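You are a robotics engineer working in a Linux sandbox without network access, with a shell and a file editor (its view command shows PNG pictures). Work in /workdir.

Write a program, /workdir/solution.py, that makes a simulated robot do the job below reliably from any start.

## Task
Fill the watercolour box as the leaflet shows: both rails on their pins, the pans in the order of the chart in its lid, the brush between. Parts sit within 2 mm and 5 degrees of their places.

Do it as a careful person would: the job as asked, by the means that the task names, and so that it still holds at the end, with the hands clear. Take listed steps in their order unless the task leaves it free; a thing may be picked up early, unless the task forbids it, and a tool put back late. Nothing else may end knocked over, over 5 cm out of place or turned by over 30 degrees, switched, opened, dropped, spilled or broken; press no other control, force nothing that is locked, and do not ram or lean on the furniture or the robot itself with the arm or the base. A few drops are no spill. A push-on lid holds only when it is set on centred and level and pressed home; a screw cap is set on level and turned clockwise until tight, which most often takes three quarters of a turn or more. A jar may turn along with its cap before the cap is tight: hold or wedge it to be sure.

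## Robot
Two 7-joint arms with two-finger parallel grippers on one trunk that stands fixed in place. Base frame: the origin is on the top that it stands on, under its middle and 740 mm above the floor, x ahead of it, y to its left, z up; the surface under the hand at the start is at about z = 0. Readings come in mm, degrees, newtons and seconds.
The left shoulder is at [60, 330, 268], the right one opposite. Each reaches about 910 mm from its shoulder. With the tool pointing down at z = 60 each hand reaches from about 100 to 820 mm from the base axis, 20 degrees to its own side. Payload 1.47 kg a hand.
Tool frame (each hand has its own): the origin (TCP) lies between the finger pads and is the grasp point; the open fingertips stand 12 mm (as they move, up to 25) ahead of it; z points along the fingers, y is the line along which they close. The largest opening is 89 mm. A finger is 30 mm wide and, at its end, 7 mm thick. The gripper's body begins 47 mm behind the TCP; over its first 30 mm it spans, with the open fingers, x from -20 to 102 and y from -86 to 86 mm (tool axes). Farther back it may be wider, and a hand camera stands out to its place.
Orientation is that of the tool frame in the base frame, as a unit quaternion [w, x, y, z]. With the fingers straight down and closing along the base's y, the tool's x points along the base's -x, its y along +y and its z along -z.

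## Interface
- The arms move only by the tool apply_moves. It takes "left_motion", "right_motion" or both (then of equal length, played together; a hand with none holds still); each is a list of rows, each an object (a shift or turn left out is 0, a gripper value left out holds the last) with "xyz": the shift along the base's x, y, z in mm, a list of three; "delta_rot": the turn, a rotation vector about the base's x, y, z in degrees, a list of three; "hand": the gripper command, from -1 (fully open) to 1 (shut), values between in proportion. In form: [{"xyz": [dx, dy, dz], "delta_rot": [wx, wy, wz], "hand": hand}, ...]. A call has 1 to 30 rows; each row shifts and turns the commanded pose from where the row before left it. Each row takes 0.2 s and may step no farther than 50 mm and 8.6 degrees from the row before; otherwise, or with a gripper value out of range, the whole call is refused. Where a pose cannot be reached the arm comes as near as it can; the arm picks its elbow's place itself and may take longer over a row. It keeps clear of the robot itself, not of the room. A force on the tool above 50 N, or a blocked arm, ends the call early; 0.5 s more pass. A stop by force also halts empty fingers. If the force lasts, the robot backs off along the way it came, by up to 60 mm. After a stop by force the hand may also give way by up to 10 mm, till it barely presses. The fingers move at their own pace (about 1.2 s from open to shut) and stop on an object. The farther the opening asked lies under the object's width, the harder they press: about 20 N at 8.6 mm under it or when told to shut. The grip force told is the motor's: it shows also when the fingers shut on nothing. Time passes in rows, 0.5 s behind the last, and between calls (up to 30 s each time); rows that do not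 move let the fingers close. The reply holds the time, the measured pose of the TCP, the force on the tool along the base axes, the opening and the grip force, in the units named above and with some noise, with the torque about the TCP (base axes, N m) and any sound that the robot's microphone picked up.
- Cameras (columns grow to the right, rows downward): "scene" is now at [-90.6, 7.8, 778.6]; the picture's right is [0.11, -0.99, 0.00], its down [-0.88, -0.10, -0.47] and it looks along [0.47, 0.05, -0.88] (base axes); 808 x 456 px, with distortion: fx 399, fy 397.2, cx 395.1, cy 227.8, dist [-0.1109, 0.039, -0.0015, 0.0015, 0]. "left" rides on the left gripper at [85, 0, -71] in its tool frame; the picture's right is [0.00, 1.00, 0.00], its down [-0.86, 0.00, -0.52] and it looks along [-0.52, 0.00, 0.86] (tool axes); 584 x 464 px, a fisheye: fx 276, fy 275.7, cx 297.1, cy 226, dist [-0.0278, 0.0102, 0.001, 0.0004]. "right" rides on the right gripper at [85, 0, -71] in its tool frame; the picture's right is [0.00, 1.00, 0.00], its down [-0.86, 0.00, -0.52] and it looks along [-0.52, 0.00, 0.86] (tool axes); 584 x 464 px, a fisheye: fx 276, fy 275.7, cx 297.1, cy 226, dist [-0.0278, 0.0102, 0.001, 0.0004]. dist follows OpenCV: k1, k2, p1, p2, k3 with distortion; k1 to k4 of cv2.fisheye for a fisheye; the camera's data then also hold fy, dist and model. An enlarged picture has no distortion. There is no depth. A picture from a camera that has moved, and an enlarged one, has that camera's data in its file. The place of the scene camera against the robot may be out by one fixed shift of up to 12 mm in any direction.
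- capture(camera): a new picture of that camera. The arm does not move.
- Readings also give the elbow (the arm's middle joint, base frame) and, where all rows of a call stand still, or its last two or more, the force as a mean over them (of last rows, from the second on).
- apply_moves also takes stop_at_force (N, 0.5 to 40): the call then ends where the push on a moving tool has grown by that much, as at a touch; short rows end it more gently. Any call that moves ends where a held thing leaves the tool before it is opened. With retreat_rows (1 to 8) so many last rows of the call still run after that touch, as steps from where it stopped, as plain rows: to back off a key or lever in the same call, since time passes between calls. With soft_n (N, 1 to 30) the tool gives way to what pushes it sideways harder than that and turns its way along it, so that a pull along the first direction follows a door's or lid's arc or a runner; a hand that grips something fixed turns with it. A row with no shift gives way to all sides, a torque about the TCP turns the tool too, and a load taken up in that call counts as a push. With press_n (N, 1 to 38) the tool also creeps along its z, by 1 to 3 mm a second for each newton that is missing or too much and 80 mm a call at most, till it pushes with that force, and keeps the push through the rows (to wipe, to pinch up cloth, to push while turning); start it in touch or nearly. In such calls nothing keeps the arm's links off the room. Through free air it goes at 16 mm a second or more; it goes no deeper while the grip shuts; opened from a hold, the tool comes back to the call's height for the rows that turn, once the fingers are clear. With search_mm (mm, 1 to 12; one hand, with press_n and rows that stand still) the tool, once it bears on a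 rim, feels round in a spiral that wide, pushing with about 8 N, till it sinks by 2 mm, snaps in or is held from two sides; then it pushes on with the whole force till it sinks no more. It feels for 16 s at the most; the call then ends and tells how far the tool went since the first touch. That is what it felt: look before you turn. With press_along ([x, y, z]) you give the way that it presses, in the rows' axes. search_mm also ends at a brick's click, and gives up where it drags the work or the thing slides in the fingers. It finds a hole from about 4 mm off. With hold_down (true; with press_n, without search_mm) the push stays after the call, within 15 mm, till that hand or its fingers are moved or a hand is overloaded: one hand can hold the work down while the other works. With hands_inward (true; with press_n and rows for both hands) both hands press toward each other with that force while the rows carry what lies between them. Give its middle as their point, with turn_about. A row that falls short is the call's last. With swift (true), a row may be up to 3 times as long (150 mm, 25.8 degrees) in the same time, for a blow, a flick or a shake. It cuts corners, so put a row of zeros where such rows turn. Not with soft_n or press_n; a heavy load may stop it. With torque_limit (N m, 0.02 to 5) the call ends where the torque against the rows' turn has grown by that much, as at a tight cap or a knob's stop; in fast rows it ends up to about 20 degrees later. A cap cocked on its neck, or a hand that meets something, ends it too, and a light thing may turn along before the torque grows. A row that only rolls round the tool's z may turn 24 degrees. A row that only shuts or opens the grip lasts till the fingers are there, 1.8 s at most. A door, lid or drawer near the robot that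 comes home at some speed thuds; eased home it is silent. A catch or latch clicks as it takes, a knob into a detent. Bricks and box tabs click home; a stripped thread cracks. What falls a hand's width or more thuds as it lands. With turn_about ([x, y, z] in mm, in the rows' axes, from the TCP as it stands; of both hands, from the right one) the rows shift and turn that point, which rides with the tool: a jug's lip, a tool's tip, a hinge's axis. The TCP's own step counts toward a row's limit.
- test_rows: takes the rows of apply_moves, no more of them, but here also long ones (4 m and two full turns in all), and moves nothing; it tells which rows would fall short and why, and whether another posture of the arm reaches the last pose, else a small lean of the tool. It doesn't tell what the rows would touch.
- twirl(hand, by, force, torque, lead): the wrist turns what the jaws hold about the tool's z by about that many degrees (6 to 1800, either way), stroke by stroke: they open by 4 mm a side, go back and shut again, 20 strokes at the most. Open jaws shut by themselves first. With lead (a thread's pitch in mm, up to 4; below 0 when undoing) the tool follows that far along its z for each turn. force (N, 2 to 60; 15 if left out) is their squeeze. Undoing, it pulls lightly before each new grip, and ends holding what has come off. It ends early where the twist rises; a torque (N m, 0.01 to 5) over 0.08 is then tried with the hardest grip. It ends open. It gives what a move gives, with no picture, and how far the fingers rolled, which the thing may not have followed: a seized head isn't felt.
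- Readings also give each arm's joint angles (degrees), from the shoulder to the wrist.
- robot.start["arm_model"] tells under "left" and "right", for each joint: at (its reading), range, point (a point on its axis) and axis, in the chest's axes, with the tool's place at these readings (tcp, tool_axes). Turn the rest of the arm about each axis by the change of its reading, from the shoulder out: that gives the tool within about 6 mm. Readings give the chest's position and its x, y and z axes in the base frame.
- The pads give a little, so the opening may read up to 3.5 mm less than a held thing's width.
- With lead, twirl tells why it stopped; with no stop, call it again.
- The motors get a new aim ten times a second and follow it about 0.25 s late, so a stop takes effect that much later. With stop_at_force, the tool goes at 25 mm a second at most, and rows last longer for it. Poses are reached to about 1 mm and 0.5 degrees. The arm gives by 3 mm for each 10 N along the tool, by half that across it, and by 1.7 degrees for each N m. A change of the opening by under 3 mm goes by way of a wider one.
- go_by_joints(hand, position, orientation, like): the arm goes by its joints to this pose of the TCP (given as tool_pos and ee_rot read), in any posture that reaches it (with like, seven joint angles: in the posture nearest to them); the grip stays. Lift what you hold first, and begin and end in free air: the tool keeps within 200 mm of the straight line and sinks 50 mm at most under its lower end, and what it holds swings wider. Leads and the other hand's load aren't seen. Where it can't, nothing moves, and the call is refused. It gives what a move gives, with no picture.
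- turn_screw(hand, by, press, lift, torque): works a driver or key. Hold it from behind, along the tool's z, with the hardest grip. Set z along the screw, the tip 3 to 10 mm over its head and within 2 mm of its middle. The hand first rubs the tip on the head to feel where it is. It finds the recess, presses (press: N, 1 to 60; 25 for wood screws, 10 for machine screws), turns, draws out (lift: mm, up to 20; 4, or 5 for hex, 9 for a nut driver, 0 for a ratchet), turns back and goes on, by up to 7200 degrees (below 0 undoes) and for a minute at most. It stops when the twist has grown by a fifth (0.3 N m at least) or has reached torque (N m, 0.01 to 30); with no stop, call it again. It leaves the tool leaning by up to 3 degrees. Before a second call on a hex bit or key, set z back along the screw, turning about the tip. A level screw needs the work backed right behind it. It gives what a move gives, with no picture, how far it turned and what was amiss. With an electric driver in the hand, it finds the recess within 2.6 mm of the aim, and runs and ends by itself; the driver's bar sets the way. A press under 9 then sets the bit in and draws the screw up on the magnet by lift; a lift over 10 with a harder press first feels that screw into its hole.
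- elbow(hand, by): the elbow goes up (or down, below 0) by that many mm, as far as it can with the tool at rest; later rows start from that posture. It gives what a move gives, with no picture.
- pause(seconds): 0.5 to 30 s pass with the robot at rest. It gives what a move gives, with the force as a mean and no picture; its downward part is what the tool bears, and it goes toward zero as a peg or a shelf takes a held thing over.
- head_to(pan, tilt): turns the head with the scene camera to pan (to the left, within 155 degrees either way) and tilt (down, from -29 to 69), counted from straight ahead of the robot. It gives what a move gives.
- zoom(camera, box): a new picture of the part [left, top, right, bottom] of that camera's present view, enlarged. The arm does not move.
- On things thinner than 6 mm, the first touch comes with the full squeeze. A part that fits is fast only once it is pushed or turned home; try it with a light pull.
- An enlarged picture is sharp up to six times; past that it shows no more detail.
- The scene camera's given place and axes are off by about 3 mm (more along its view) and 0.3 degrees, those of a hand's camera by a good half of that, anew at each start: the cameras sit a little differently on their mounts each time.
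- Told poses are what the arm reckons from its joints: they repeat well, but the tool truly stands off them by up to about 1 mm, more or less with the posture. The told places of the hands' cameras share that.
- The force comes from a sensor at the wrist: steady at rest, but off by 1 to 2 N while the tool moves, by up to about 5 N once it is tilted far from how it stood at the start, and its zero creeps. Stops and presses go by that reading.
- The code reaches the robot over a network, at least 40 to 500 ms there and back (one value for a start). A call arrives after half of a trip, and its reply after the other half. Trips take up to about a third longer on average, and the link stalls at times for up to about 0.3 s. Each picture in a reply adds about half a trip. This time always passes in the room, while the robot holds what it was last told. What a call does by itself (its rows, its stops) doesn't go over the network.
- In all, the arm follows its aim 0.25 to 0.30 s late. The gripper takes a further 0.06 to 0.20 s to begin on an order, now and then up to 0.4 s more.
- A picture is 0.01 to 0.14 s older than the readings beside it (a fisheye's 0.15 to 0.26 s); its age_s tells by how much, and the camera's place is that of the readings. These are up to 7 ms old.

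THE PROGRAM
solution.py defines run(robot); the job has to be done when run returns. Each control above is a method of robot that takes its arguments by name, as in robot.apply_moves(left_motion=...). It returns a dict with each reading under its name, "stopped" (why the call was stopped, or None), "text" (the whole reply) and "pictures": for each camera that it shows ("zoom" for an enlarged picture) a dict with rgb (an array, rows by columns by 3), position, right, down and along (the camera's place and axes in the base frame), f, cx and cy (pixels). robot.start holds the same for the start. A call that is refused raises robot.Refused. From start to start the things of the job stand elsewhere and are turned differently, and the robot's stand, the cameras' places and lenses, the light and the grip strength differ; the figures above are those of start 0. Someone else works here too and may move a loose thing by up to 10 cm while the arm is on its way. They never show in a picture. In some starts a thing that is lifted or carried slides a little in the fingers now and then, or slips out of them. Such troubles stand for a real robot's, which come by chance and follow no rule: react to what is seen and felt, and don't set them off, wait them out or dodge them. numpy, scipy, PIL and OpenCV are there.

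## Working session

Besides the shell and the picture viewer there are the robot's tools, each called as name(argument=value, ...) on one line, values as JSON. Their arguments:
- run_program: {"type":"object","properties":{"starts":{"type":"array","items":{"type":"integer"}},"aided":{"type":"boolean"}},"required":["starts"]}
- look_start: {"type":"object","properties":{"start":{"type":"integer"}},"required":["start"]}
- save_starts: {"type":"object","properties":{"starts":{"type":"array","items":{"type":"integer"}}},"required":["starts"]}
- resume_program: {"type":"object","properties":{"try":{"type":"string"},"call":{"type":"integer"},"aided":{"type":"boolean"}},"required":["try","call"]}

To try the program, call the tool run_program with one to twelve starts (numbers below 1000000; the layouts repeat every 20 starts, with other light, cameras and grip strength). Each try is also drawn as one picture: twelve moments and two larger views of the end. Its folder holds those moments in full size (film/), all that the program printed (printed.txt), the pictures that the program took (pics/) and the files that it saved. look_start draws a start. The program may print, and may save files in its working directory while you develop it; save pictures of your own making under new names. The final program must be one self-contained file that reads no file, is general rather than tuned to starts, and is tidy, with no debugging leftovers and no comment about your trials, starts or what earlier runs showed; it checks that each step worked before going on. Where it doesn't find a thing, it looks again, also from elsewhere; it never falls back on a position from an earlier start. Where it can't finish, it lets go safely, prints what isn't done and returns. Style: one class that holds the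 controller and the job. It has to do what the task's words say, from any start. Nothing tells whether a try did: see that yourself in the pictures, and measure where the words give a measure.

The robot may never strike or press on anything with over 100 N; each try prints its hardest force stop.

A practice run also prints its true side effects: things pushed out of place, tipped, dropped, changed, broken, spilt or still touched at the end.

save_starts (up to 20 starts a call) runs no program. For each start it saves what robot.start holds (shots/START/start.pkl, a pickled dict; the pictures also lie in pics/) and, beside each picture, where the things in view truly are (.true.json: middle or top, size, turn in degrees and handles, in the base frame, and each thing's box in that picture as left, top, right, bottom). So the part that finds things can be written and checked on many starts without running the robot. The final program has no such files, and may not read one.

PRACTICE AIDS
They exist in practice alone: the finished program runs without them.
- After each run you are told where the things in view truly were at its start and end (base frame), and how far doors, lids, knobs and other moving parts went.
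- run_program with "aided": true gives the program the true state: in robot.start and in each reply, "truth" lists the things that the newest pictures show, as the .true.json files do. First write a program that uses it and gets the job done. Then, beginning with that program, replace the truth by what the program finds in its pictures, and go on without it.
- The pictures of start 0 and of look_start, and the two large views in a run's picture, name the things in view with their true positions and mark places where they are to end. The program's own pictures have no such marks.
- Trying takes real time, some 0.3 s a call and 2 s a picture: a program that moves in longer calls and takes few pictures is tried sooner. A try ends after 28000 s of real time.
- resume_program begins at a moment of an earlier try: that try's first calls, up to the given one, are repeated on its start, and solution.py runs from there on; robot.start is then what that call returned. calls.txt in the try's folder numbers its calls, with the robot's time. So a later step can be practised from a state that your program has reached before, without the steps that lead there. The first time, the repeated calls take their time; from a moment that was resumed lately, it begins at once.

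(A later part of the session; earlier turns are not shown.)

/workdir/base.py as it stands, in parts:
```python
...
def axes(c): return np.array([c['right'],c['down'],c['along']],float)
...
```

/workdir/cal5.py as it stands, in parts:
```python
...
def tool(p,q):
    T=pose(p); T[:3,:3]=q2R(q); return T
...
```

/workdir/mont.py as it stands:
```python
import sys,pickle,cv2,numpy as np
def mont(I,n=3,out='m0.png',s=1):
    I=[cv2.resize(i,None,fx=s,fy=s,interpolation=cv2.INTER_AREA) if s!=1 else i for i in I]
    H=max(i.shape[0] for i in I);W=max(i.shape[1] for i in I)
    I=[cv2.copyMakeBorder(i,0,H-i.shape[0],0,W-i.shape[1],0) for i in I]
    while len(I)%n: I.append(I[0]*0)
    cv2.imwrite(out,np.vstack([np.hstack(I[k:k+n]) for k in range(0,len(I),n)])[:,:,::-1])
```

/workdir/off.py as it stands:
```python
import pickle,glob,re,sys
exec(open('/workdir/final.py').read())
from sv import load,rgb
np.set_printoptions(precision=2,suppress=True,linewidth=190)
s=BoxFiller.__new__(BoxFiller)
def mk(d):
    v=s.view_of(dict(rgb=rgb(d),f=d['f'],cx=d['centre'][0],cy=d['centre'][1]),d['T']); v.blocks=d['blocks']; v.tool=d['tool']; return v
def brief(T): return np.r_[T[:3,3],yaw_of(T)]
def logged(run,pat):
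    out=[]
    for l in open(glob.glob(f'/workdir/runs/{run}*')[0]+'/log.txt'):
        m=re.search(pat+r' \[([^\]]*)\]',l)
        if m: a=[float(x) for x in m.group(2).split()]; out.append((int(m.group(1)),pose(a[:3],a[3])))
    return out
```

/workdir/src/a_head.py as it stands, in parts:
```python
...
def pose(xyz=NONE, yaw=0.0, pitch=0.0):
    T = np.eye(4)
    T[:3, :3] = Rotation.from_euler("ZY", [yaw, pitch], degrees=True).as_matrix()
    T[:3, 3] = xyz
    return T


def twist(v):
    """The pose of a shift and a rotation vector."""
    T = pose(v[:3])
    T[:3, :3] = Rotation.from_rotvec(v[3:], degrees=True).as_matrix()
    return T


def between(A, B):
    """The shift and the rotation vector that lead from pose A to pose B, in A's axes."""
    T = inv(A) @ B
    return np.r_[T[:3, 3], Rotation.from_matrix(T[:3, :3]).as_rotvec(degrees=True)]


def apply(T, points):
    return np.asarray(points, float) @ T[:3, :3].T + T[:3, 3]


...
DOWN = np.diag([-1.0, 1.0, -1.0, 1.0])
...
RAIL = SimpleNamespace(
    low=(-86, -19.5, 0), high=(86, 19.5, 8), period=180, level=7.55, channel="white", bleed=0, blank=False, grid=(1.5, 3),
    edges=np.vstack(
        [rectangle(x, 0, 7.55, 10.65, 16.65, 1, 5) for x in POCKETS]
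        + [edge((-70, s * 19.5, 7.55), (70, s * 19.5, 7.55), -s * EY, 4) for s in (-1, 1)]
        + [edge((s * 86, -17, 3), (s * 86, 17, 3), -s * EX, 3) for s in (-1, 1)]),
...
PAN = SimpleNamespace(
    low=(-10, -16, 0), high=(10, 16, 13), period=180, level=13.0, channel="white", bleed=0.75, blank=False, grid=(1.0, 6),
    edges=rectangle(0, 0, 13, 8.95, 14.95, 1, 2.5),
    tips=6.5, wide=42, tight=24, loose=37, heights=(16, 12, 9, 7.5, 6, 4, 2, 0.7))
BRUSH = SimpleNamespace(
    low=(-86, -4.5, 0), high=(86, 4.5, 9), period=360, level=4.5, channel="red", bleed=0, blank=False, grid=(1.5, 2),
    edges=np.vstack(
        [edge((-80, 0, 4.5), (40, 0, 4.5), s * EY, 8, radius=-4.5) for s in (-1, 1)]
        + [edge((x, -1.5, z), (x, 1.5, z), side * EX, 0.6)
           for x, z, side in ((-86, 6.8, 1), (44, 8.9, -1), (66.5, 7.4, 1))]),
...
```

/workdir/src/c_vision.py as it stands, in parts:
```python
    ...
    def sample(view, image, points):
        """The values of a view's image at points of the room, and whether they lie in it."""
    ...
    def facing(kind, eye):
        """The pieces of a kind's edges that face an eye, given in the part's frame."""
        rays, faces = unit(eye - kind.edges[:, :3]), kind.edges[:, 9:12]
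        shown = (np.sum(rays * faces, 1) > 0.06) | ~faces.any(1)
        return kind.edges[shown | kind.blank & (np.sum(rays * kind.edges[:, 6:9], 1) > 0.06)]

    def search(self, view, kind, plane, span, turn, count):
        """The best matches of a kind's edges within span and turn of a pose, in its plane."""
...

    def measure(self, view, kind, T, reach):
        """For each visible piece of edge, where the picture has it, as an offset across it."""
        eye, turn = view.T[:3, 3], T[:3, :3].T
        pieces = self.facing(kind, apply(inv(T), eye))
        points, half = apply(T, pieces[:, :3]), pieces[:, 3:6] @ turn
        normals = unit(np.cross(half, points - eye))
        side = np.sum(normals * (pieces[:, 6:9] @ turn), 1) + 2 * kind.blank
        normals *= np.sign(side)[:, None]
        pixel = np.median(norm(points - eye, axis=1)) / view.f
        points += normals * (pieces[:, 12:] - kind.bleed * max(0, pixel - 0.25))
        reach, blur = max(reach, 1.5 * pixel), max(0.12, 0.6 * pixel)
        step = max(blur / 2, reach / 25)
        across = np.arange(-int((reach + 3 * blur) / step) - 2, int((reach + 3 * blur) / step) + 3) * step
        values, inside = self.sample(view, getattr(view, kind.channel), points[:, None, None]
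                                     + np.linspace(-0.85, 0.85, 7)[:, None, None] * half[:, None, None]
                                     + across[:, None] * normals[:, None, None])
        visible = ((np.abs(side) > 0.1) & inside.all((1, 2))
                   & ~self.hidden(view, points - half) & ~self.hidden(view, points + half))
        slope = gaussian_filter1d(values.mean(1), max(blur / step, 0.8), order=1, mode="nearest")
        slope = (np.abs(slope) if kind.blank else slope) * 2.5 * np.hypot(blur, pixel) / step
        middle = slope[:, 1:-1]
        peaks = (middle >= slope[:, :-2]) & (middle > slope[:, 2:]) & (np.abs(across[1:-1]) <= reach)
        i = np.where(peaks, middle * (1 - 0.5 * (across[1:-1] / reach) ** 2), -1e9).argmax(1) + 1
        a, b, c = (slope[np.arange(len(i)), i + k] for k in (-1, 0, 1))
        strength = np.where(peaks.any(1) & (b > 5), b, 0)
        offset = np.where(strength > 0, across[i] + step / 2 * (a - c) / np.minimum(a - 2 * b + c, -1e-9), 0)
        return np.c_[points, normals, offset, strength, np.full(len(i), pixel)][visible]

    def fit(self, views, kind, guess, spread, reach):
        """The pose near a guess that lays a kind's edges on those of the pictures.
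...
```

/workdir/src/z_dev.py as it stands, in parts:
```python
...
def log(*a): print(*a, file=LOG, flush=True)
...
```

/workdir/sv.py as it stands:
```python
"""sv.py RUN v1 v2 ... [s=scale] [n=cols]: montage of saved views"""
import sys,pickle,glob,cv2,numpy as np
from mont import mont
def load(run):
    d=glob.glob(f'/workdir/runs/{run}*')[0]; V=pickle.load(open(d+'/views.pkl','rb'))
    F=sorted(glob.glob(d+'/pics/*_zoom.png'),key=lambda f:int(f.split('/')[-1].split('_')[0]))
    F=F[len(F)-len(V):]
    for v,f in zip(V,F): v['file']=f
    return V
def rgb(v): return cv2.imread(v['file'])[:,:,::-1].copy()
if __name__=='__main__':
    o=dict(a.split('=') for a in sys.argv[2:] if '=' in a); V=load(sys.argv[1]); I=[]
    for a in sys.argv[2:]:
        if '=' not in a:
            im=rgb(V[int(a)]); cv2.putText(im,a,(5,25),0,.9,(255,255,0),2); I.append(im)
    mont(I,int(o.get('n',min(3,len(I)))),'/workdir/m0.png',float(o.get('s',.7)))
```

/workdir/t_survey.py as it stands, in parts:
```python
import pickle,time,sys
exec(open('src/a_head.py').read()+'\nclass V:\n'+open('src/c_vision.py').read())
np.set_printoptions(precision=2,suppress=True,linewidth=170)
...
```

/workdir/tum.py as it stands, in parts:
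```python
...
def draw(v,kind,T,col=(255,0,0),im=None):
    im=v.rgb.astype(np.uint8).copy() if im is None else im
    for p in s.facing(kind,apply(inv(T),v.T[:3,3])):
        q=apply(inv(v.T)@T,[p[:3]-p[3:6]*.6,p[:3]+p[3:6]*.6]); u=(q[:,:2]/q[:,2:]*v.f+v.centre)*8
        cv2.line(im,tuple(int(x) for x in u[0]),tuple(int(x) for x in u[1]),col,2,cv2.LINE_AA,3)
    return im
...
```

View /workdir/m0.png

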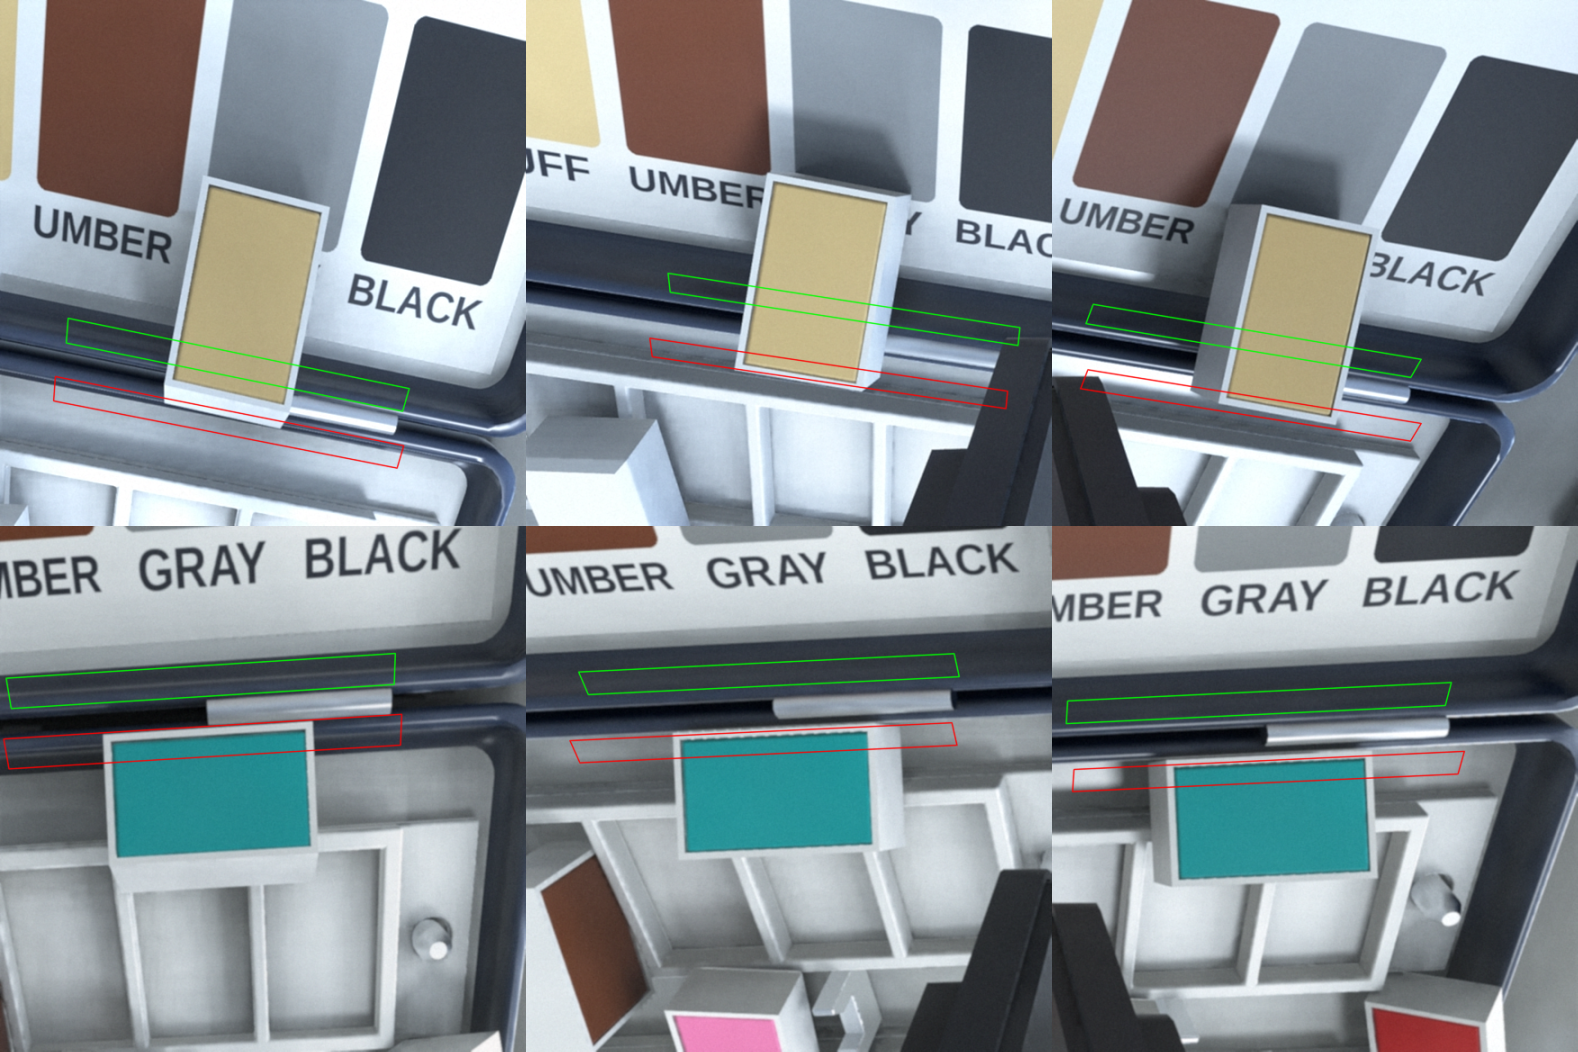

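```bash
cd /workdir; python3 - <<'E'
from off import *
import json
from mont import mont
I=[]
for st in (1,3,8,9):
    run=f'018_start{st}'; V=load(run)
    J=json.load(open(glob.glob(f'shots/{st}/pics/*scene*.true.json')[0]))
    things=J if isinstance(J,list) else J.get('things',J)
    b=[t for t in things if 'brush' in str(t.get('name'))][0]
    if st==1: print(b)
    mid=np.array(b.get('middle',b.get('centre')))
    for n,T in logged(run,r'match v(\d+) brush')[-2:]:
        v=mk(V[n]); K=SimpleNamespace(**vars(BRUSH)); K.edges=BRUSH.edges[:30]
        T=s.fit([v],K,T,(.01,2,2,.01,2,2),1.5).T
        out=[]
        for sl in (slice(30,35),slice(35,40),slice(40,45)):
            K.edges=BRUSH.edges[sl]; r=s.measure(v,K,T,3)
            out.append(np.round(np.median(r[:,6]/(r[:,3:6]@T[:3,0])),2) if len(r) else None)
        print(st,n,'cam x',apply(inv(T),v.T[:3,3]).round(0),'truth in fit frame',apply(inv(T),mid),'x residual tail,44,66.5',out)
    for x0 in (-86,55):
        x,y=np.meshgrid(np.arange(-20,20,.1)+x0,np.arange(-9,9,.1)); im=s.sample(v,v.rgb,apply(T,np.dstack([x,y,0*x+(6.8 if x0<0 else 8.9)])))[0].astype(np.uint8)
        for xx in (-86,44,66.5):
            k=int(round((xx-x0+20)*10)); 
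            if 0<=k<400: im[:50,k]=(0,255,0); im[130:,k]=(0,255,0)
        I.append(im)
mont(I,4,'m0.png',1)
E
```

```text
{'name': 'travel brush', 'centre': [499.0, 229.0, 17.0], 'size': [172.0, 9.0, 9.0], 'yaw': -81.0, 'tilt': 0, 'foot_top_z': [12.0, 21.0], 'box': [283, 155, 340, 166]}Traceback (most recent call last):
  File "<stdin>", line 21, in <module>
NameError: name 'v' is not defined. Did you mean: 'V'?
```

View /workdir/m0.png

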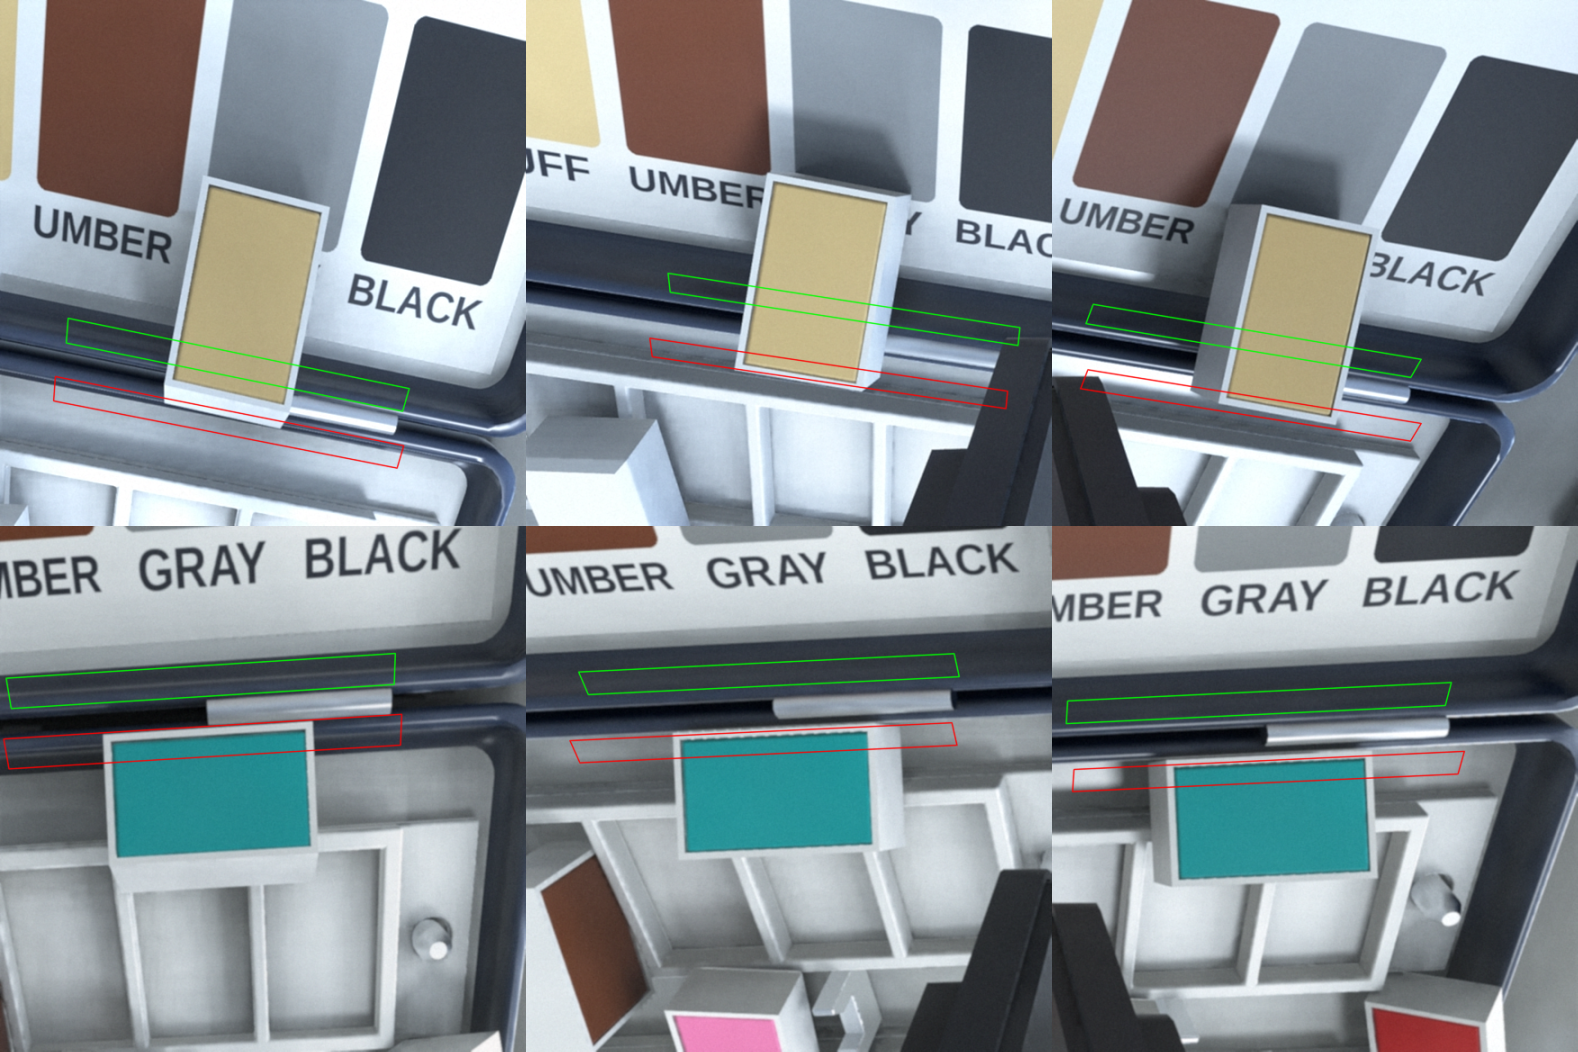

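```bash
cd /workdir; sed -i "s|glob.glob(f'/workdir/runs/{run}\*')\[0\]|sorted(glob.glob(f'/workdir/runs/{run}*'))[0]|" sv.py off.py; python3 - <<'E'
from off import *
import json
from mont import mont
I=[]
for st in (1,3,8,9):
    run=f'018_start{st}'; V=load(run)
    J=json.load(open(glob.glob(f'shots/{st}/pics/*scene*.true.json')[0]))
    things=J if isinstance(J,list) else J.get('things',J)
    b=[t for t in things if 'brush' in str(t.get('name'))][0]
    mid=np.array(b['centre'])
    for n,T in logged(run,r'match v(\d+) brush')[-2:]:
        v=mk(V[n]); K=SimpleNamespace(**vars(BRUSH)); K.edges=BRUSH.edges[:30]
        T=s.fit([v],K,T,(.01,2,.01,.01,.01,2),1.5).T
        out=[]
        for sl in (slice(30,35),slice(35,40),slice(40,45)):
            K.edges=BRUSH.edges[sl]; r=s.measure(v,K,T,3)
            out.append(float(np.round(np.median(r[:,6]/(r[:,3:6]@T[:3,0])),2)) if len(r) else None)
        print(st,n,'cam',apply(inv(T),v.T[:3,3]).round(0),'truth in fit frame',apply(inv(T),mid),'x residual tail,44,66.5',out)
    for x0,w in ((-80,15),(66,28)):
        x,y=np.meshgrid(np.arange(-w,w,.1)+x0,np.arange(-9,9,.1)); im=s.sample(v,v.rgb,apply(T,np.dstack([x,y,0*x+(6.8 if x0<0 else 8.9)])))[0].astype(np.uint8)
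        for xx in (-86,44,66.5,86):
            k=int(round((xx-x0+w)*10)); 
            if 0<=k<20*w: im[:50,k]=(0,255,0); im[130:,k]=(0,255,0)
        I.append(im)
cv2.imwrite('m0.png',np.vstack([np.hstack(I[:4]),np.hstack(I[4:])])[...,::-1])
E
```

```text
1 93 cam [ 88.  -5. 152.] truth in fit frame [-0.05 -0.87  5.16] x residual tail,44,66.5 [0.01, 0.5, -0.05]
1 94 cam [ 87.  -3. 121.] truth in fit frame [ 0.18 -0.56  4.84] x residual tail,44,66.5 [None, 0.53, 0.01]
3 98 cam [ 90.  -1. 153.] truth in fit frame [-1.06  0.21  5.45] x residual tail,44,66.5 [-0.01, 0.49, -0.08]
3 99 cam [ 85.  -1. 122.] truth in fit frame [-1.48  0.32  5.17] x residual tail,44,66.5 [-0.11, 0.57, -0.04]
8 97 cam [-84. -10. 155.] truth in fit frame [-0.3  -0.33  5.25] x residual tail,44,66.5 [-0.0, -0.06, 0.14]
8 98 cam [-87.  -4. 124.] truth in fit frame [-0.32 -0.18  5.39] x residual tail,44,66.5 [-0.0, -0.0, 0.31]
9 90 cam [ 87.   5. 152.] truth in fit frame [-0.46 -0.02  5.42] x residual tail,44,66.5 [-0.18, 0.15, -0.13]
9 91 cam [ 90.   1. 121.] truth in fit frame [-0.39 -0.02  5.34] x residual tail,44,66.5 [None, 0.26, -0.03]
```

View /workdir/m0.png

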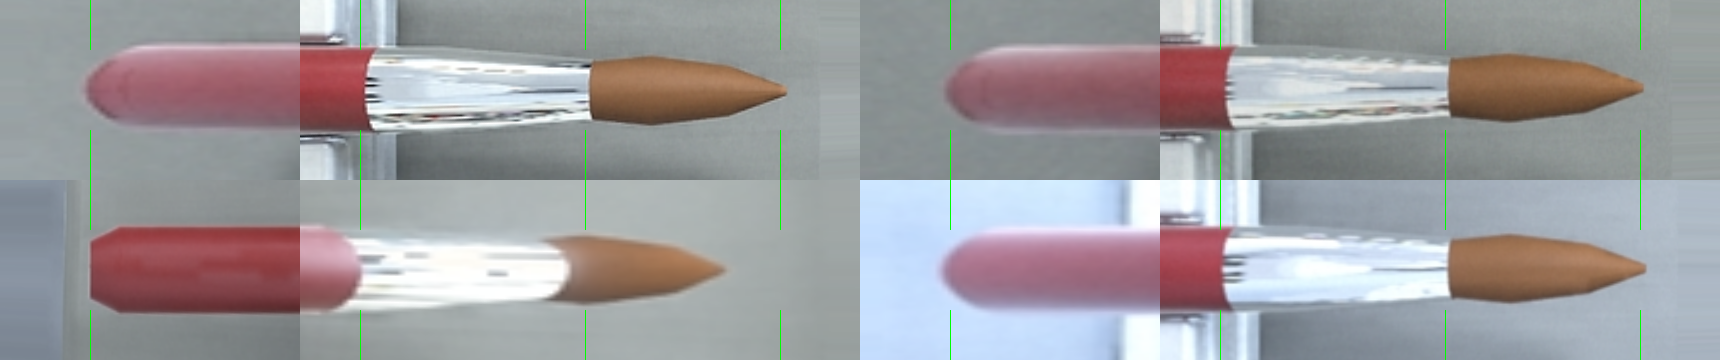

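```bash
cd /workdir; grep -B3 "has slid" runs/01[68]_start*/log.txt | grep held | cut -c1-140; python3 - <<'E'
from off import *
from tum import draw
from mont import mont
I=[]
for run in ('016_start1','018_start3','018_start5','018_start6','018_start8'):
    L=open(f'runs/{run}/log.txt').read().split('\n'); V=load(run)
    for i,l in enumerate(L):
        if 'has slid' in l:
            m=re.search(r'fit v\[(\d+)\] (\w+) \[([^\]]*)\] d \[([^\]]*)\]',L[i-1]); n=int(m.group(1)); kind={'pan':PAN,'rail':RAIL}[m.group(2)]
            a=[float(x) for x in m.group(3).split()]; d=np.array([float(x) for x in m.group(4).split()])
            v=mk(V[n]); 
            g=pose(a[:3],a[3])@pose(-d[:3],-d[5]); 
            R=v.tool@DOWN; R=R if R[:3,0]@g[:3,0]>0 else R@pose(yaw=180); g[:3,:3]=R[:3,:3]
            fits=[s.fit([v],kind,g@twist([0,0,z,0,p,0]),(4,.3,4,.3,8,.3),3) for z in (0,-3) for p in (-6,-3,0,3,6)]
            one=s.fit([v],kind,g,(4,.3,4,.3,8,.3),4); f=max(fits,key=lambda f:f.count)
            print(run,n,m.group(2),'single',between(g,one.T)[[0,2,4]],round(one.share,2),'multi',between(g,f.T)[[0,2,4]],round(f.share,2))
            I.append(draw(v,kind,f.T))
mont(I,4,'m0.png',.7)
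E
```

```text
runs/018_start3/log.txt-     held v36 [ 0.56 -0.04 -1.91 -0.07 -0.57  0.19] share 1.00
runs/018_start5/log.txt-     held v18 [-0.23  0.05 -1.46  0.2   0.01  0.04] share 1.00
runs/018_start6/log.txt-     held v5 [-0.92  3.43 -1.17 -0.19 -1.95 -0.38] share 0.43
runs/018_start6/log.txt-     held v11 [-0.42  0.25  2.1  -0.21  2.1  -0.8 ] share 0.52
runs/018_start8/log.txt-     held v36 [ 0.5  -0.01  0.65 -0.23  0.42  0.05] share 1.00
runs/018_start8/log.txt-     held v77 [ 1.17  0.02 -0.45 -0.04  0.51 -0.14] share 1.00
016_start1 31 pan single [0.44 0.81 0.44] 1.0 multi [ 0.74  0.81 -0.41] 1.0
018_start3 36 pan single [ 0.56 -1.9  -0.57] 1.0 multi [ 0.57 -1.91 -0.58] 1.0
018_start5 18 pan single [-0.23 -1.47  0.01] 1.0 multi [-0.22 -1.47 -0.  ] 1.0
018_start6 5 rail single [-0.98 -1.09 -1.6 ] 0.23 multi [-1.3  -1.53  3.21] 0.39
018_start6 11 rail single [-0.41  2.08  2.1 ] 0.52 multi [-0.35  1.93  2.03] 0.52
018_start8 36 pan single [0.5  0.65 0.39] 1.0 multi [ 0.78  0.65 -0.38] 1.0
018_start8 77 pan single [ 1.2  -0.46  0.42] 1.0 multi [ 1.52 -0.46 -0.47] 1.0
```

View /workdir/m0.png

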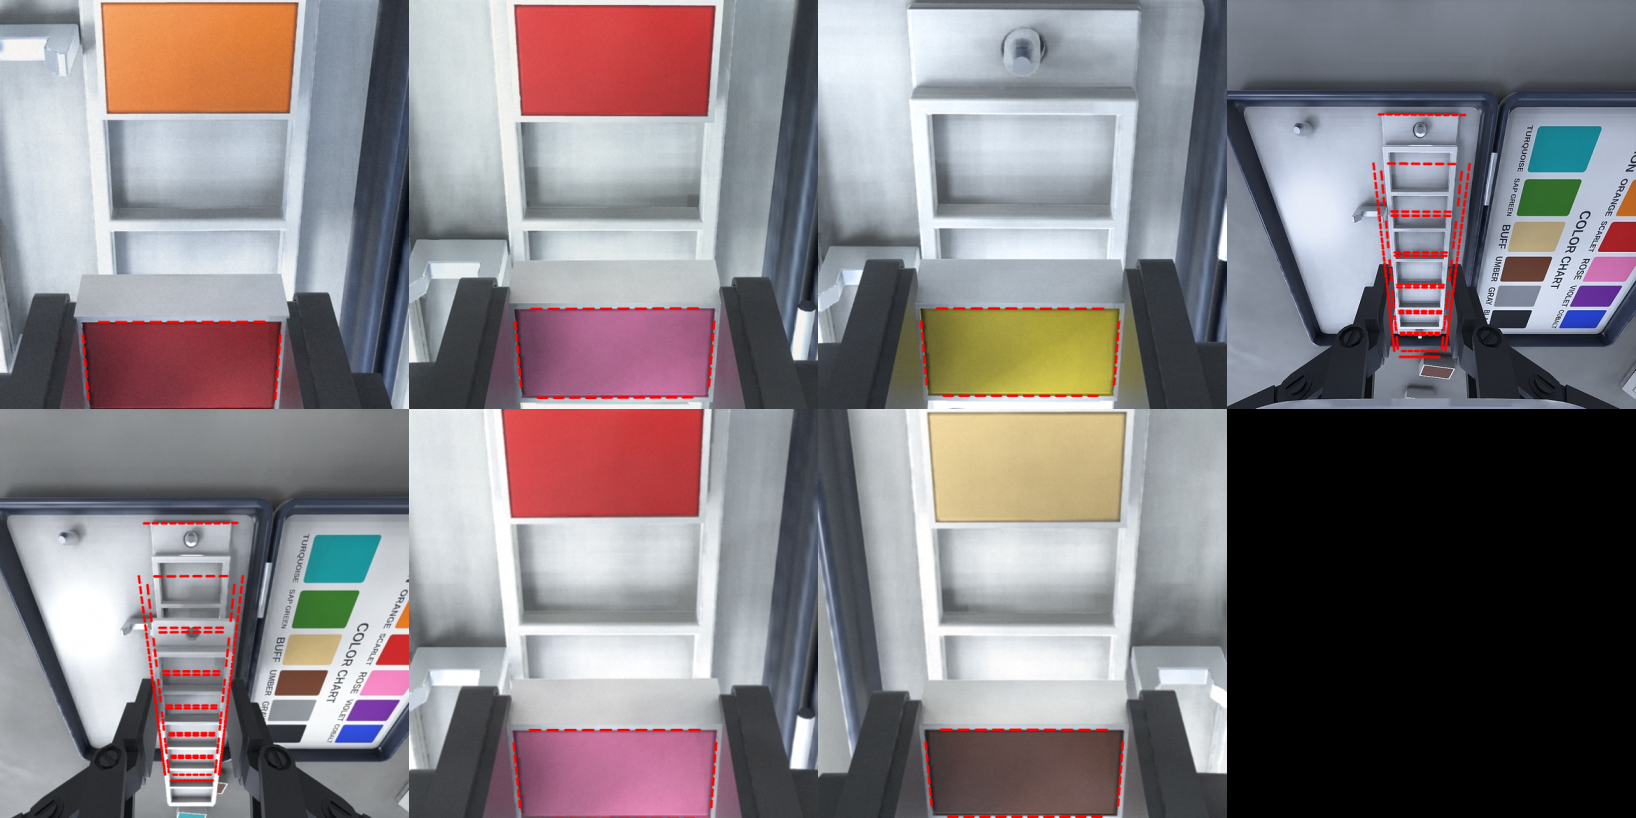

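```bash
cd /workdir; cat > src/a_head.py <<'E'
"""Fills the watercolour box: two rails, twelve pans in the order of the chart, then the brush.

Lengths are in mm, angles in degrees, poses are 4 x 4 matrices. A part's frame lies in the middle
of its underside. The box's x runs along the rails, its y toward the lid. A block is a pose with
the low and the high corner of a cuboid in it. A grip is the tool's pose in a part's frame, a
grasp the part's pose in the tool's frame.
"""
from itertools import chain, product
from types import SimpleNamespace

import cv2
import numpy as np
from numpy.linalg import inv, norm
from scipy.ndimage import gaussian_filter, gaussian_filter1d, maximum_filter
from scipy.optimize import linear_sum_assignment
from scipy.spatial.transform import Rotation

EX, EY, EZ = np.eye(3)
NONE = np.zeros(3)


def pose(xyz=NONE, yaw=0.0, pitch=0.0, roll=0.0):
    T = np.eye(4)
    T[:3, :3] = Rotation.from_euler("ZYX", [yaw, pitch, roll], degrees=True).as_matrix()
    T[:3, 3] = xyz
    return T


def twist(v):
    """The pose of a shift and a rotation vector."""
    T = pose(v[:3])
    T[:3, :3] = Rotation.from_rotvec(v[3:], degrees=True).as_matrix()
    return T


def between(A, B):
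    """The shift and the rotation vector that lead from pose A to pose B, in A's axes."""
    T = inv(A) @ B
    return np.r_[T[:3, 3], Rotation.from_matrix(T[:3, :3]).as_rotvec(degrees=True)]


def apply(T, points):
    return np.asarray(points, float) @ T[:3, :3].T + T[:3, 3]


def unit(v):
    return v / (norm(v, axis=-1, keepdims=True) + 1e-12)


def wrap(angle):
    return (angle + 180) % 360 - 180


def yaw_of(T):
    return np.degrees(np.arctan2(-T[0, 1], T[1, 1]))


def apart(A, B):
    """The distance of two poses as seen from above."""
    return norm((A - B)[:2, 3])


def raised(T, height):
    return pose(height * EZ) @ T


def flat(T, height=0.0):
    """A pose laid level at a height."""
    return pose((*T[:2, 3], height), yaw_of(T))


def corners(T, low, high):
    return apply(T, list(product(*zip(low, high))))


def block(kind, T, margin=0.0):
    return T, np.subtract(kind.low, (margin, margin, 0)), np.add(kind.high, (margin, margin, 0))


def lowest(kind, T):
    return corners(*block(kind, T))[:, 2].min()


def aloft(kind, T):
    """A part's pose, raised to the height at which it is carried."""
    return raised(T, kind.carry - lowest(kind, T))


def gap(points, blocks):
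    """The least distance of a set of points, or of each of many, from blocks; below 0 inside."""
    least = np.inf
    for T, low, high in blocks:
        q = apply(inv(T), points)
        out = np.maximum(low - q, q - high)
        least = np.minimum(least, np.min(norm(np.maximum(out, 0), axis=-1) + np.minimum(out.max(-1), 0), -1))
    return least


def edge(a, b, bright, step, face=NONE, radius=0.0):
    """Pieces of a straight edge: middle, half length, brighter side, side it shows from, radius."""
    a, b = np.array(a, float), np.array(b, float)
    n = max(1, round(norm(b - a) / step))
    return np.array([np.r_[a + (k + 0.5) / n * (b - a), (b - a) / (2 * n), bright, face, radius]
                     for k in range(n)])


def rectangle(x, y, z, a, b, step):
    """The edges of a level rectangle that is darker than its border."""
    return np.vstack([piece for s in (-1, 1) for piece in (
        edge((x + s * a, y - b + 2, z), (x + s * a, y + b - 2, z), s * EX, step),
        edge((x - a + 2, y + s * b, z), (x + a - 2, y + s * b, z), s * EY, step))])


def fingertip(opening):
    """How far the fingertips stand ahead of the tool's origin."""
    return np.sqrt(58 ** 2 - (opening / 2 - 8) ** 2) - 32.55


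DOWN = pose(pitch=180)
MOUNT = pose((85, 0, -71), pitch=-31) @ pose(yaw=90)
WRIST = (0, 0, -247)
QUARTER_TURNS = [twist(np.r_[NONE, v]) for v in Rotation.create_group("O").as_rotvec(degrees=True)]
TRAVEL = 150
TABLE = (pose((315, 35, 0)), (-265, -365, -20), (265, 365, 0))
LEAFLET = (pose((520, 50, 0), pitch=30), (0, -260, 0), (200, 260, 330))

ROWS = (30.5, -30.5)
POCKETS = (np.arange(6) - 2.5) * 23.4
SWATCHES = [((k - 2.5) * 27.5, y, 4.0) for y in (173, 109) for k in range(6)]
# The box's floor, front wall, hinge, lid rim, side walls, brush cradles and pins.
FITTINGS = sorted({((s * x - a, y - b, 0), (s * x + a, y + b, top)) for s in (-1, 1) for x, y, a, b, top in (
    (0, 69, 95, 136, 4), (0, -65, 95, 2, 20), (0, 68, 95, 5, 15), (0, 203, 95, 2, 15), (93, 136, 2, 69, 15),
    (93, 0, 2, 67, 20), (34, 0, 2, 9, 20), (79, ROWS[0], 3, 3, 15), (79, ROWS[1], 3, 3, 15))})

# Each kind of thing has its bounds, its turn of symmetry and its edges, with the picture channel
# that shows them, how far a coarse picture shifts them, and the height and grid (mm, degrees) of
# the search for them. A part also has the least distance to another of its kind, the fingertips'
# height in its usual grip, the least area (mm2) that a pad must cover, the fingers' play on the way
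# in and their slack on letting go, its carrying height, the heights by which it is lowered into
# its place, and how far off that it may be measured.
BOX = SimpleNamespace(
    low=(-95, -67, 0), high=(95, 205, 20), channel="white", bleed=0, either=False, level=4.0, grid=(2.0, 3),
    edges=np.vstack(
        [rectangle(*at, 11.75, 16.75, 12) for at in SWATCHES]
        + [edge(s * half * out - span * along + 4 * EZ, s * half * out + span * along + 4 * EZ,
                -s * out, 7, face=unit(-5 * s * out + EZ))
           for s in (-1, 1) for out, along, half, span in ((EX, EY, 89, 54), (EY, EX, 61, 82))]
        + [edge(s * half * out - span * along + 18.5 * EZ, s * half * out + span * along + 18.5 * EZ,
                -s * out, 7, face=unit(5 * s * out - EZ), radius=1.5)
           for s in (-1, 1) for out, along, half, span in ((EX, EY, 93.5, 49), (EY, EX, 65.5, 77))]))
RAIL = SimpleNamespace(
    low=(-86, -19.5, 0), high=(86, 19.5, 8), period=180,
    channel="white", bleed=0, either=False, level=7.55, grid=(1.5, 3),
    edges=np.vstack(
        [rectangle(x, 0, 7.55, 10.65, 16.65, 5) for x in POCKETS]
        + [edge((-70, s * 19.5, 7.55), (70, s * 19.5, 7.55), -s * EY, 4) for s in (-1, 1)]
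        + [edge((s * 86, -17, 3), (s * 86, 17, 3), -s * EX, 3) for s in (-1, 1)]),
    spacing=30, tips=3.5, area=70, play=13, slack=3.5, carry=32, heights=(18, 14, 11, 9, 7, 5, 3), tolerance=1.9)
PAN = SimpleNamespace(
    low=(-10, -16, 0), high=(10, 16, 13), period=180,
    channel="white", bleed=0.75, either=False, level=13.0, grid=(1.0, 6),
    edges=rectangle(0, 0, 13, 8.95, 14.95, 2.5),
    spacing=13, tips=6.5, area=35, play=10, slack=5, carry=32, heights=(16, 12, 9, 7.5, 6, 4, 2, 0.7), tolerance=1.9)
BRUSH = SimpleNamespace(
    low=(-86, -4.5, 0), high=(86, 4.5, 9), period=360,
    channel="red", bleed=0, either=False, level=4.5, grid=(1.5, 2),
    edges=np.vstack(
        [edge((-80, 0, 4.5), (40, 0, 4.5), s * EY, 8, radius=-4.5) for s in (-1, 1)]
        + [edge((x, -1.5, z), (x, 1.5, z), side * EX, 0.6, face)
           for x, z, side, face in ((-86, 6.8, 1, unit(EZ - 1.5 * EX)), (44, 8.9, -1, NONE), (66, 7.9, 1, NONE))]),
    spacing=200, tips=1.0, area=150, play=13, slack=3.5, carry=32, heights=(16, 12, 9, 7, 5, 3, 1.5), tolerance=1.4)
# A pan that has fallen may show any side. Its edges may be brighter on either side, and they show
# from each of the two faces that meet there.
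FALLEN = SimpleNamespace(**{**vars(PAN), "bleed": 0, "either": True, "carry": 42, "edges": np.vstack(
    [edge((half - inset) * out + z * EZ - (span - inset) * along,
          (half - inset) * out + z * EZ + (span - inset) * along, one, 3.5, other)
     for s in (-1, 1) for out, along, half, span in ((s * EX, EY, 10, 15), (s * EY, EX, 16, 9))
     for bevel in [unit(2.1 * out - 1.3 * EZ)]
     for inset, z, one, other in ((1.05, 13, EZ, EZ), (0, 13, EZ, out), (0, 2.1, out, bevel), (1.3, 0, bevel, -EZ))]
    + [edge((10 * a, 16 * b, 2.6), (10 * a, 16 * b, 12.5), a * EX, 3.5, b * EY) for a in (-1, 1) for b in (-1, 1)])})

# The leaflet's steps: each part's place in the box, and how far along the box's x from its middle
# it is gripped, so that the fingers clear the pan before it and the brush's cradles.
STEPS = (
    [SimpleNamespace(name=f"rail {j + 1}", kind=RAIL, place=pose((0, y, 4)), offset=0, row=j)
     for j, y in enumerate(ROWS)]
    + [SimpleNamespace(name=f"pan {6 * j + k + 1}", kind=PAN, place=pose((POCKETS[k], y, 7)), offset=offset,
                       row=j, swatch=6 * j + k)
       for j, y in enumerate(ROWS) for k, offset in enumerate((0, 19.5, 5, 3.5, 17.5, 5))]
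    + [SimpleNamespace(name="brush", kind=BRUSH, place=pose((0, 0, 12)), offset=0)])


E
cat > src/b_init.py <<'E'
class BoxFiller:
    """Controls both arms and does the job. A stage that fails raises RuntimeError."""

    def __init__(self, robot):
        self.robot = robot
        self.hands = [
            SimpleNamespace(name=name, side=side, shoulder=np.array([60, 330 * side]), mount=MOUNT,
                            lens=robot.start["pictures"][name], load=None, parked=False, calibrated=False,
                            park=pose(at, yaw) @ DOWN)
            for name, side, at, yaw in (("left", 1, (485, 444, 280), -135), ("right", -1, (478, -367, 280), -155))]
        self.head = None        # the head camera's data
        self.shift = NONE       # what the head camera's place is off by, against the hands' cameras
        self.box = None         # the box's pose
        self.chart = None       # the twelve colours in the lid
        self.loose = []         # kind and pose of each part on the table
        self.first = None       # the head's view at the start
        self.before = None      # the head's view before the present part was touched
        self.focus = pose()     # where the present part was last known to be
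        self.blocked = []       # tool poses on the way to which the fingers met something
        self.done = set()       # the names of the parts that sit in their places
        self.note(robot.start)
        for hand in self.hands:
            hand.aim = hand.T

E
python3 - <<'E'
p='src/c_vision.py'; t=open(p).read()
t=t.replace('kind.blank','kind.either')
t=t.replace('''    def measure(self, view''','''    def search_fallen(self, views, spot, known):
        """The best matches of a pan that lies anyhow near a spot, away from the middles of known ones.

        Each view is flattened onto one level plane, whose points are taken as complex numbers.
        A direction is squared, so that it does not matter which side of an edge is brighter.
        """
        reach, size, middle = 32, 26, np.r_[spot[:2, 3], 18]
        x, y = np.meshgrid(*[np.arange(-reach - size, reach + size + 1)] * 2)
        shifts = np.array(list(product(range(-18, 19), range(-18, 19), range(-12, 19, 2))))
        for at in known:
            shifts = shifts[norm(middle + shifts - at, axis=1) > 11]
        sights = []
        for view in views:
            image, inside = self.sample(view, cv2.GaussianBlur(view.white, (0, 0), 2), middle + np.dstack([x, y, 0 * x]))
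            slope = np.tensordot((1j, 1), np.gradient(image), 1)
            lines = gaussian_filter(inside * slope ** 2 / (np.abs(slope) ** 2 + 9), 0.8)
            eye = view.T[:3, 3] - middle
            onto = np.array([1, 1j, -(eye[0] + 1j * eye[1]) / eye[2]])
            cells = np.clip(np.round([shifts @ onto.imag, shifts @ onto.real]) + reach, 0, 2 * reach).astype(int)
            sights.append((view, np.dstack([lines.real, lines.imag]).astype(np.float32), onto, tuple(cells)))
        found = []
        for k, spin in product(range(180), range(0, 180, 15)):
            T = pose(middle, 137.5 * k, np.degrees(np.arccos(1 - k / 89.5))) @ pose(-6.5 * EZ, spin)
            score = np.where(lowest(FALLEN, T) + shifts[:, 2] > -4, 0.0, -np.inf)
            for view, lines, onto, cells in sights:
                pieces = self.facing(FALLEN, apply(inv(T), view.T[:3, 3]))
                at, half = np.round((apply(T, pieces[:, :3]) - middle) @ onto), pieces[:, 3:6] @ T[:3, :3].T @ onto
                stencil = np.zeros((2 * size + 1, 2 * size + 1), np.complex64)
                np.add.at(stencil, (at.imag.astype(int) + size, at.real.astype(int) + size),
                          -half ** 2 / (np.abs(half) + 1e-6))
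                score += cv2.matchTemplate(lines, np.dstack([stencil.real, stencil.imag]), cv2.TM_CCORR)[cells]
            found.append((score.max(), pose(shifts[score.argmax()]) @ T))
        return [T @ flip for _, T in sorted(found, key=lambda pair: -pair[0])[:40]
                for flip in (pose(), pose(13 * EZ, roll=180))]

    def measure(self, view''')
open(p,'w').write(t)
E
cat > src/d_motion.py <<'E'
    # ---------------------------------------------------------------- moving the arms

    def note(self, reply):
        """Keeps the readings of a reply."""
        for hand in self.hands:
            hand.T = pose(reply[hand.name + "_tool_pos"])
            hand.T[:3, :3] = Rotation.from_quat(np.roll(reply[hand.name + "_ee_rot"], -1)).as_matrix()
            hand.opening = reply[hand.name + "_opening"]
            hand.turn = hand.side * reply[hand.name + "_joint angles"][6]
        return reply

    @staticmethod
    def polar(hand, T):
        """The wrist's distance and bearing from the shoulder; the tool's height, turn, lean and roll."""
        x, y = apply(T, WRIST)[:2] - hand.shoulder
        bearing = np.degrees(np.arctan2(y, x))
        yaw, lean, roll = Rotation.from_matrix((T @ DOWN)[:3, :3]).as_euler("ZYX", degrees=True)
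        return np.array([np.hypot(x, y), bearing, T[2, 3], wrap(yaw - bearing + 180), lean, roll])

    def arc(self, hand, start, goal, count, turn=None):
        """So many poses from start to goal, round the shoulder and within the last joint's range."""
        a, b = self.polar(hand, start), self.polar(hand, goal)
        if turn is not None:
            a[3] = turn + wrap(a[3] - turn)
        poses = []
        for radius, bearing, z, turn, lean, roll in np.linspace(a, b, count + 1):
            T = pose(z * EZ, turn + bearing - 180, lean, roll) @ DOWN
            T[:2, 3] = hand.shoulder + apply(pose(yaw=bearing), radius * EX)[:2] - apply(T, WRIST)[:2]
            poses.append(T)
        return poses

    @staticmethod
    def rows(poses):
        return [{"xyz": list(B[:3, 3] - A[:3, 3]),
                 "delta_rot": list(Rotation.from_matrix(B[:3, :3] @ A[:3, :3].T).as_rotvec(degrees=True))}
                for A, B in zip(poses, poses[1:])]

    def move(self, hand, goal, step=45, guard=None):
        """Moves a hand to a pose, at most step a row.

        Returns the force on the tool at rest there, or None if it grew by guard on the way.
        """
        hand.parked = False
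        coarse = self.rows(self.arc(hand, hand.aim, goal, 10, hand.turn))
        count = int(10 * max(max(norm(row["xyz"]) / step, norm(row["delta_rot"]) / 8) for row in coarse)) + 1
        rows = self.rows(self.arc(hand, hand.aim, goal, count, hand.turn)) + [{"xyz": [0, 0, 0]}] * 2
        options = {"stop_at_force": guard} if guard else {}
        for end in range((len(rows) - 1) % 30 + 1, len(rows) + 1, 30):
            options[hand.name + "_motion"] = rows[max(0, end - 30):end]
            reply = self.note(self.robot.apply_moves(**options))
            hand.aim, stopped = hand.T, reply["stopped"]
            self.check_hold(hand, stopped)
            if stopped and guard:
                return None
            if stopped:
                raise RuntimeError(stopped)
        if np.abs(between(goal, hand.T)).max() > 6:
            raise RuntimeError(f"the {hand.name} arm fell short")
        hand.aim = goal
        return np.array(reply[hand.name + "_mean force"])

    def check_hold(self, hand, stopped=None):
        """Keeps track of a hand's load, and makes sure that it is still between the fingers."""
        if hand.load:
            self.focus = hand.T @ hand.load.grasp
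            if "left the tool" in (stopped or "") or not -4 < hand.opening - hand.load.width < 2:
                width, hand.load = hand.load.width, None
                self.grip(hand, max(hand.opening, width) + 3)
                raise RuntimeError("the part is not in the fingers")

    def rise(self, hand):
        """Takes a hand up to travelling height, first backward if it leans."""
        if hand.aim[2, 3] < 90 and hand.aim[2, 2] > -0.98:
            self.move(hand, hand.aim @ pose(-30 * EZ), step=15)
        if hand.aim[2, 3] < TRAVEL - 1:
            self.move(hand, raised(hand.aim, TRAVEL - hand.aim[2, 3]))

    def descend(self, hand, goal, heights):
        """Comes down to a pose by stages, trimming away what the arm stays off its aim.

        It ends where something bears on the tool, and returns the height that is left.
        """
        trim, rest = NONE, None
        for height in heights:
            stage = goal @ pose(-height * EZ)
            force = self.move(hand, pose(trim) @ stage, guard=8)
            rest = force if rest is None else rest
            if force is None or norm(force - rest) > 2.5:
                break
            trim = trim + 0.3 * (stage - hand.T)[:3, 3]
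        return -between(goal, hand.T)[2]

    def grip(self, hand, opening):
        if abs(hand.opening - opening) > 1.5:
            self.note(self.robot.apply_moves(**{hand.name + "_motion": [{"hand": max(-1, 1 - opening / 44.5)}]}))

    def park(self):
        """Takes the arms out of the head camera's view, with their elbows up."""
        for hand in self.hands:
            if not hand.parked:
                self.rise(hand)
                self.move(hand, hand.park)
                _, bearing, _, turn, _, _ = self.polar(hand, hand.park)
                self.note(self.robot.go_by_joints(
                    hand=hand.name, position=list(hand.park[:3, 3]),
                    orientation=list(np.roll(Rotation.from_matrix(hand.park[:3, :3]).as_quat(), 1)),
                    like=[-hand.side * bearing, -8, 0, 117, 0, 71, hand.side * turn]))
                hand.parked = True

    def reaches(self, hand, route):
        """Whether the arm, from where it is, can follow a route of poses."""
        poses = [hand.aim]
        for goal in route:
            poses += self.arc(hand, poses[-1], goal, 30 // len(route))[1:]
        return "every row is in reach" in self.robot.test_rows(**{hand.name + "_motion": self.rows(poses)})["text"]

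    def strain(self, hand, poses, points):
        """The cost of how near poses bring an arm to its limits and the other arm, and points to the leaflet."""
        radius, _, _, turn, _, _ = np.transpose([self.polar(hand, T) for T in poses])
        if radius.min() < 190 or radius.max() > 715 or np.abs(turn).max() > 168:
            return np.inf
        other_arm = min(norm(T[:2, 3] - hand.shoulder * (1, -1)) for T in poses)
        return (np.abs(radius - 440).max() / 15 + max(0, np.abs(turn).max() - 130) / 2 + max(0, 230 - other_arm)
                + 40 * np.exp(-gap(np.vstack([apply(T, points) for T in poses]), [LEAFLET]) / 12))

E
```

```text
(no output)
```

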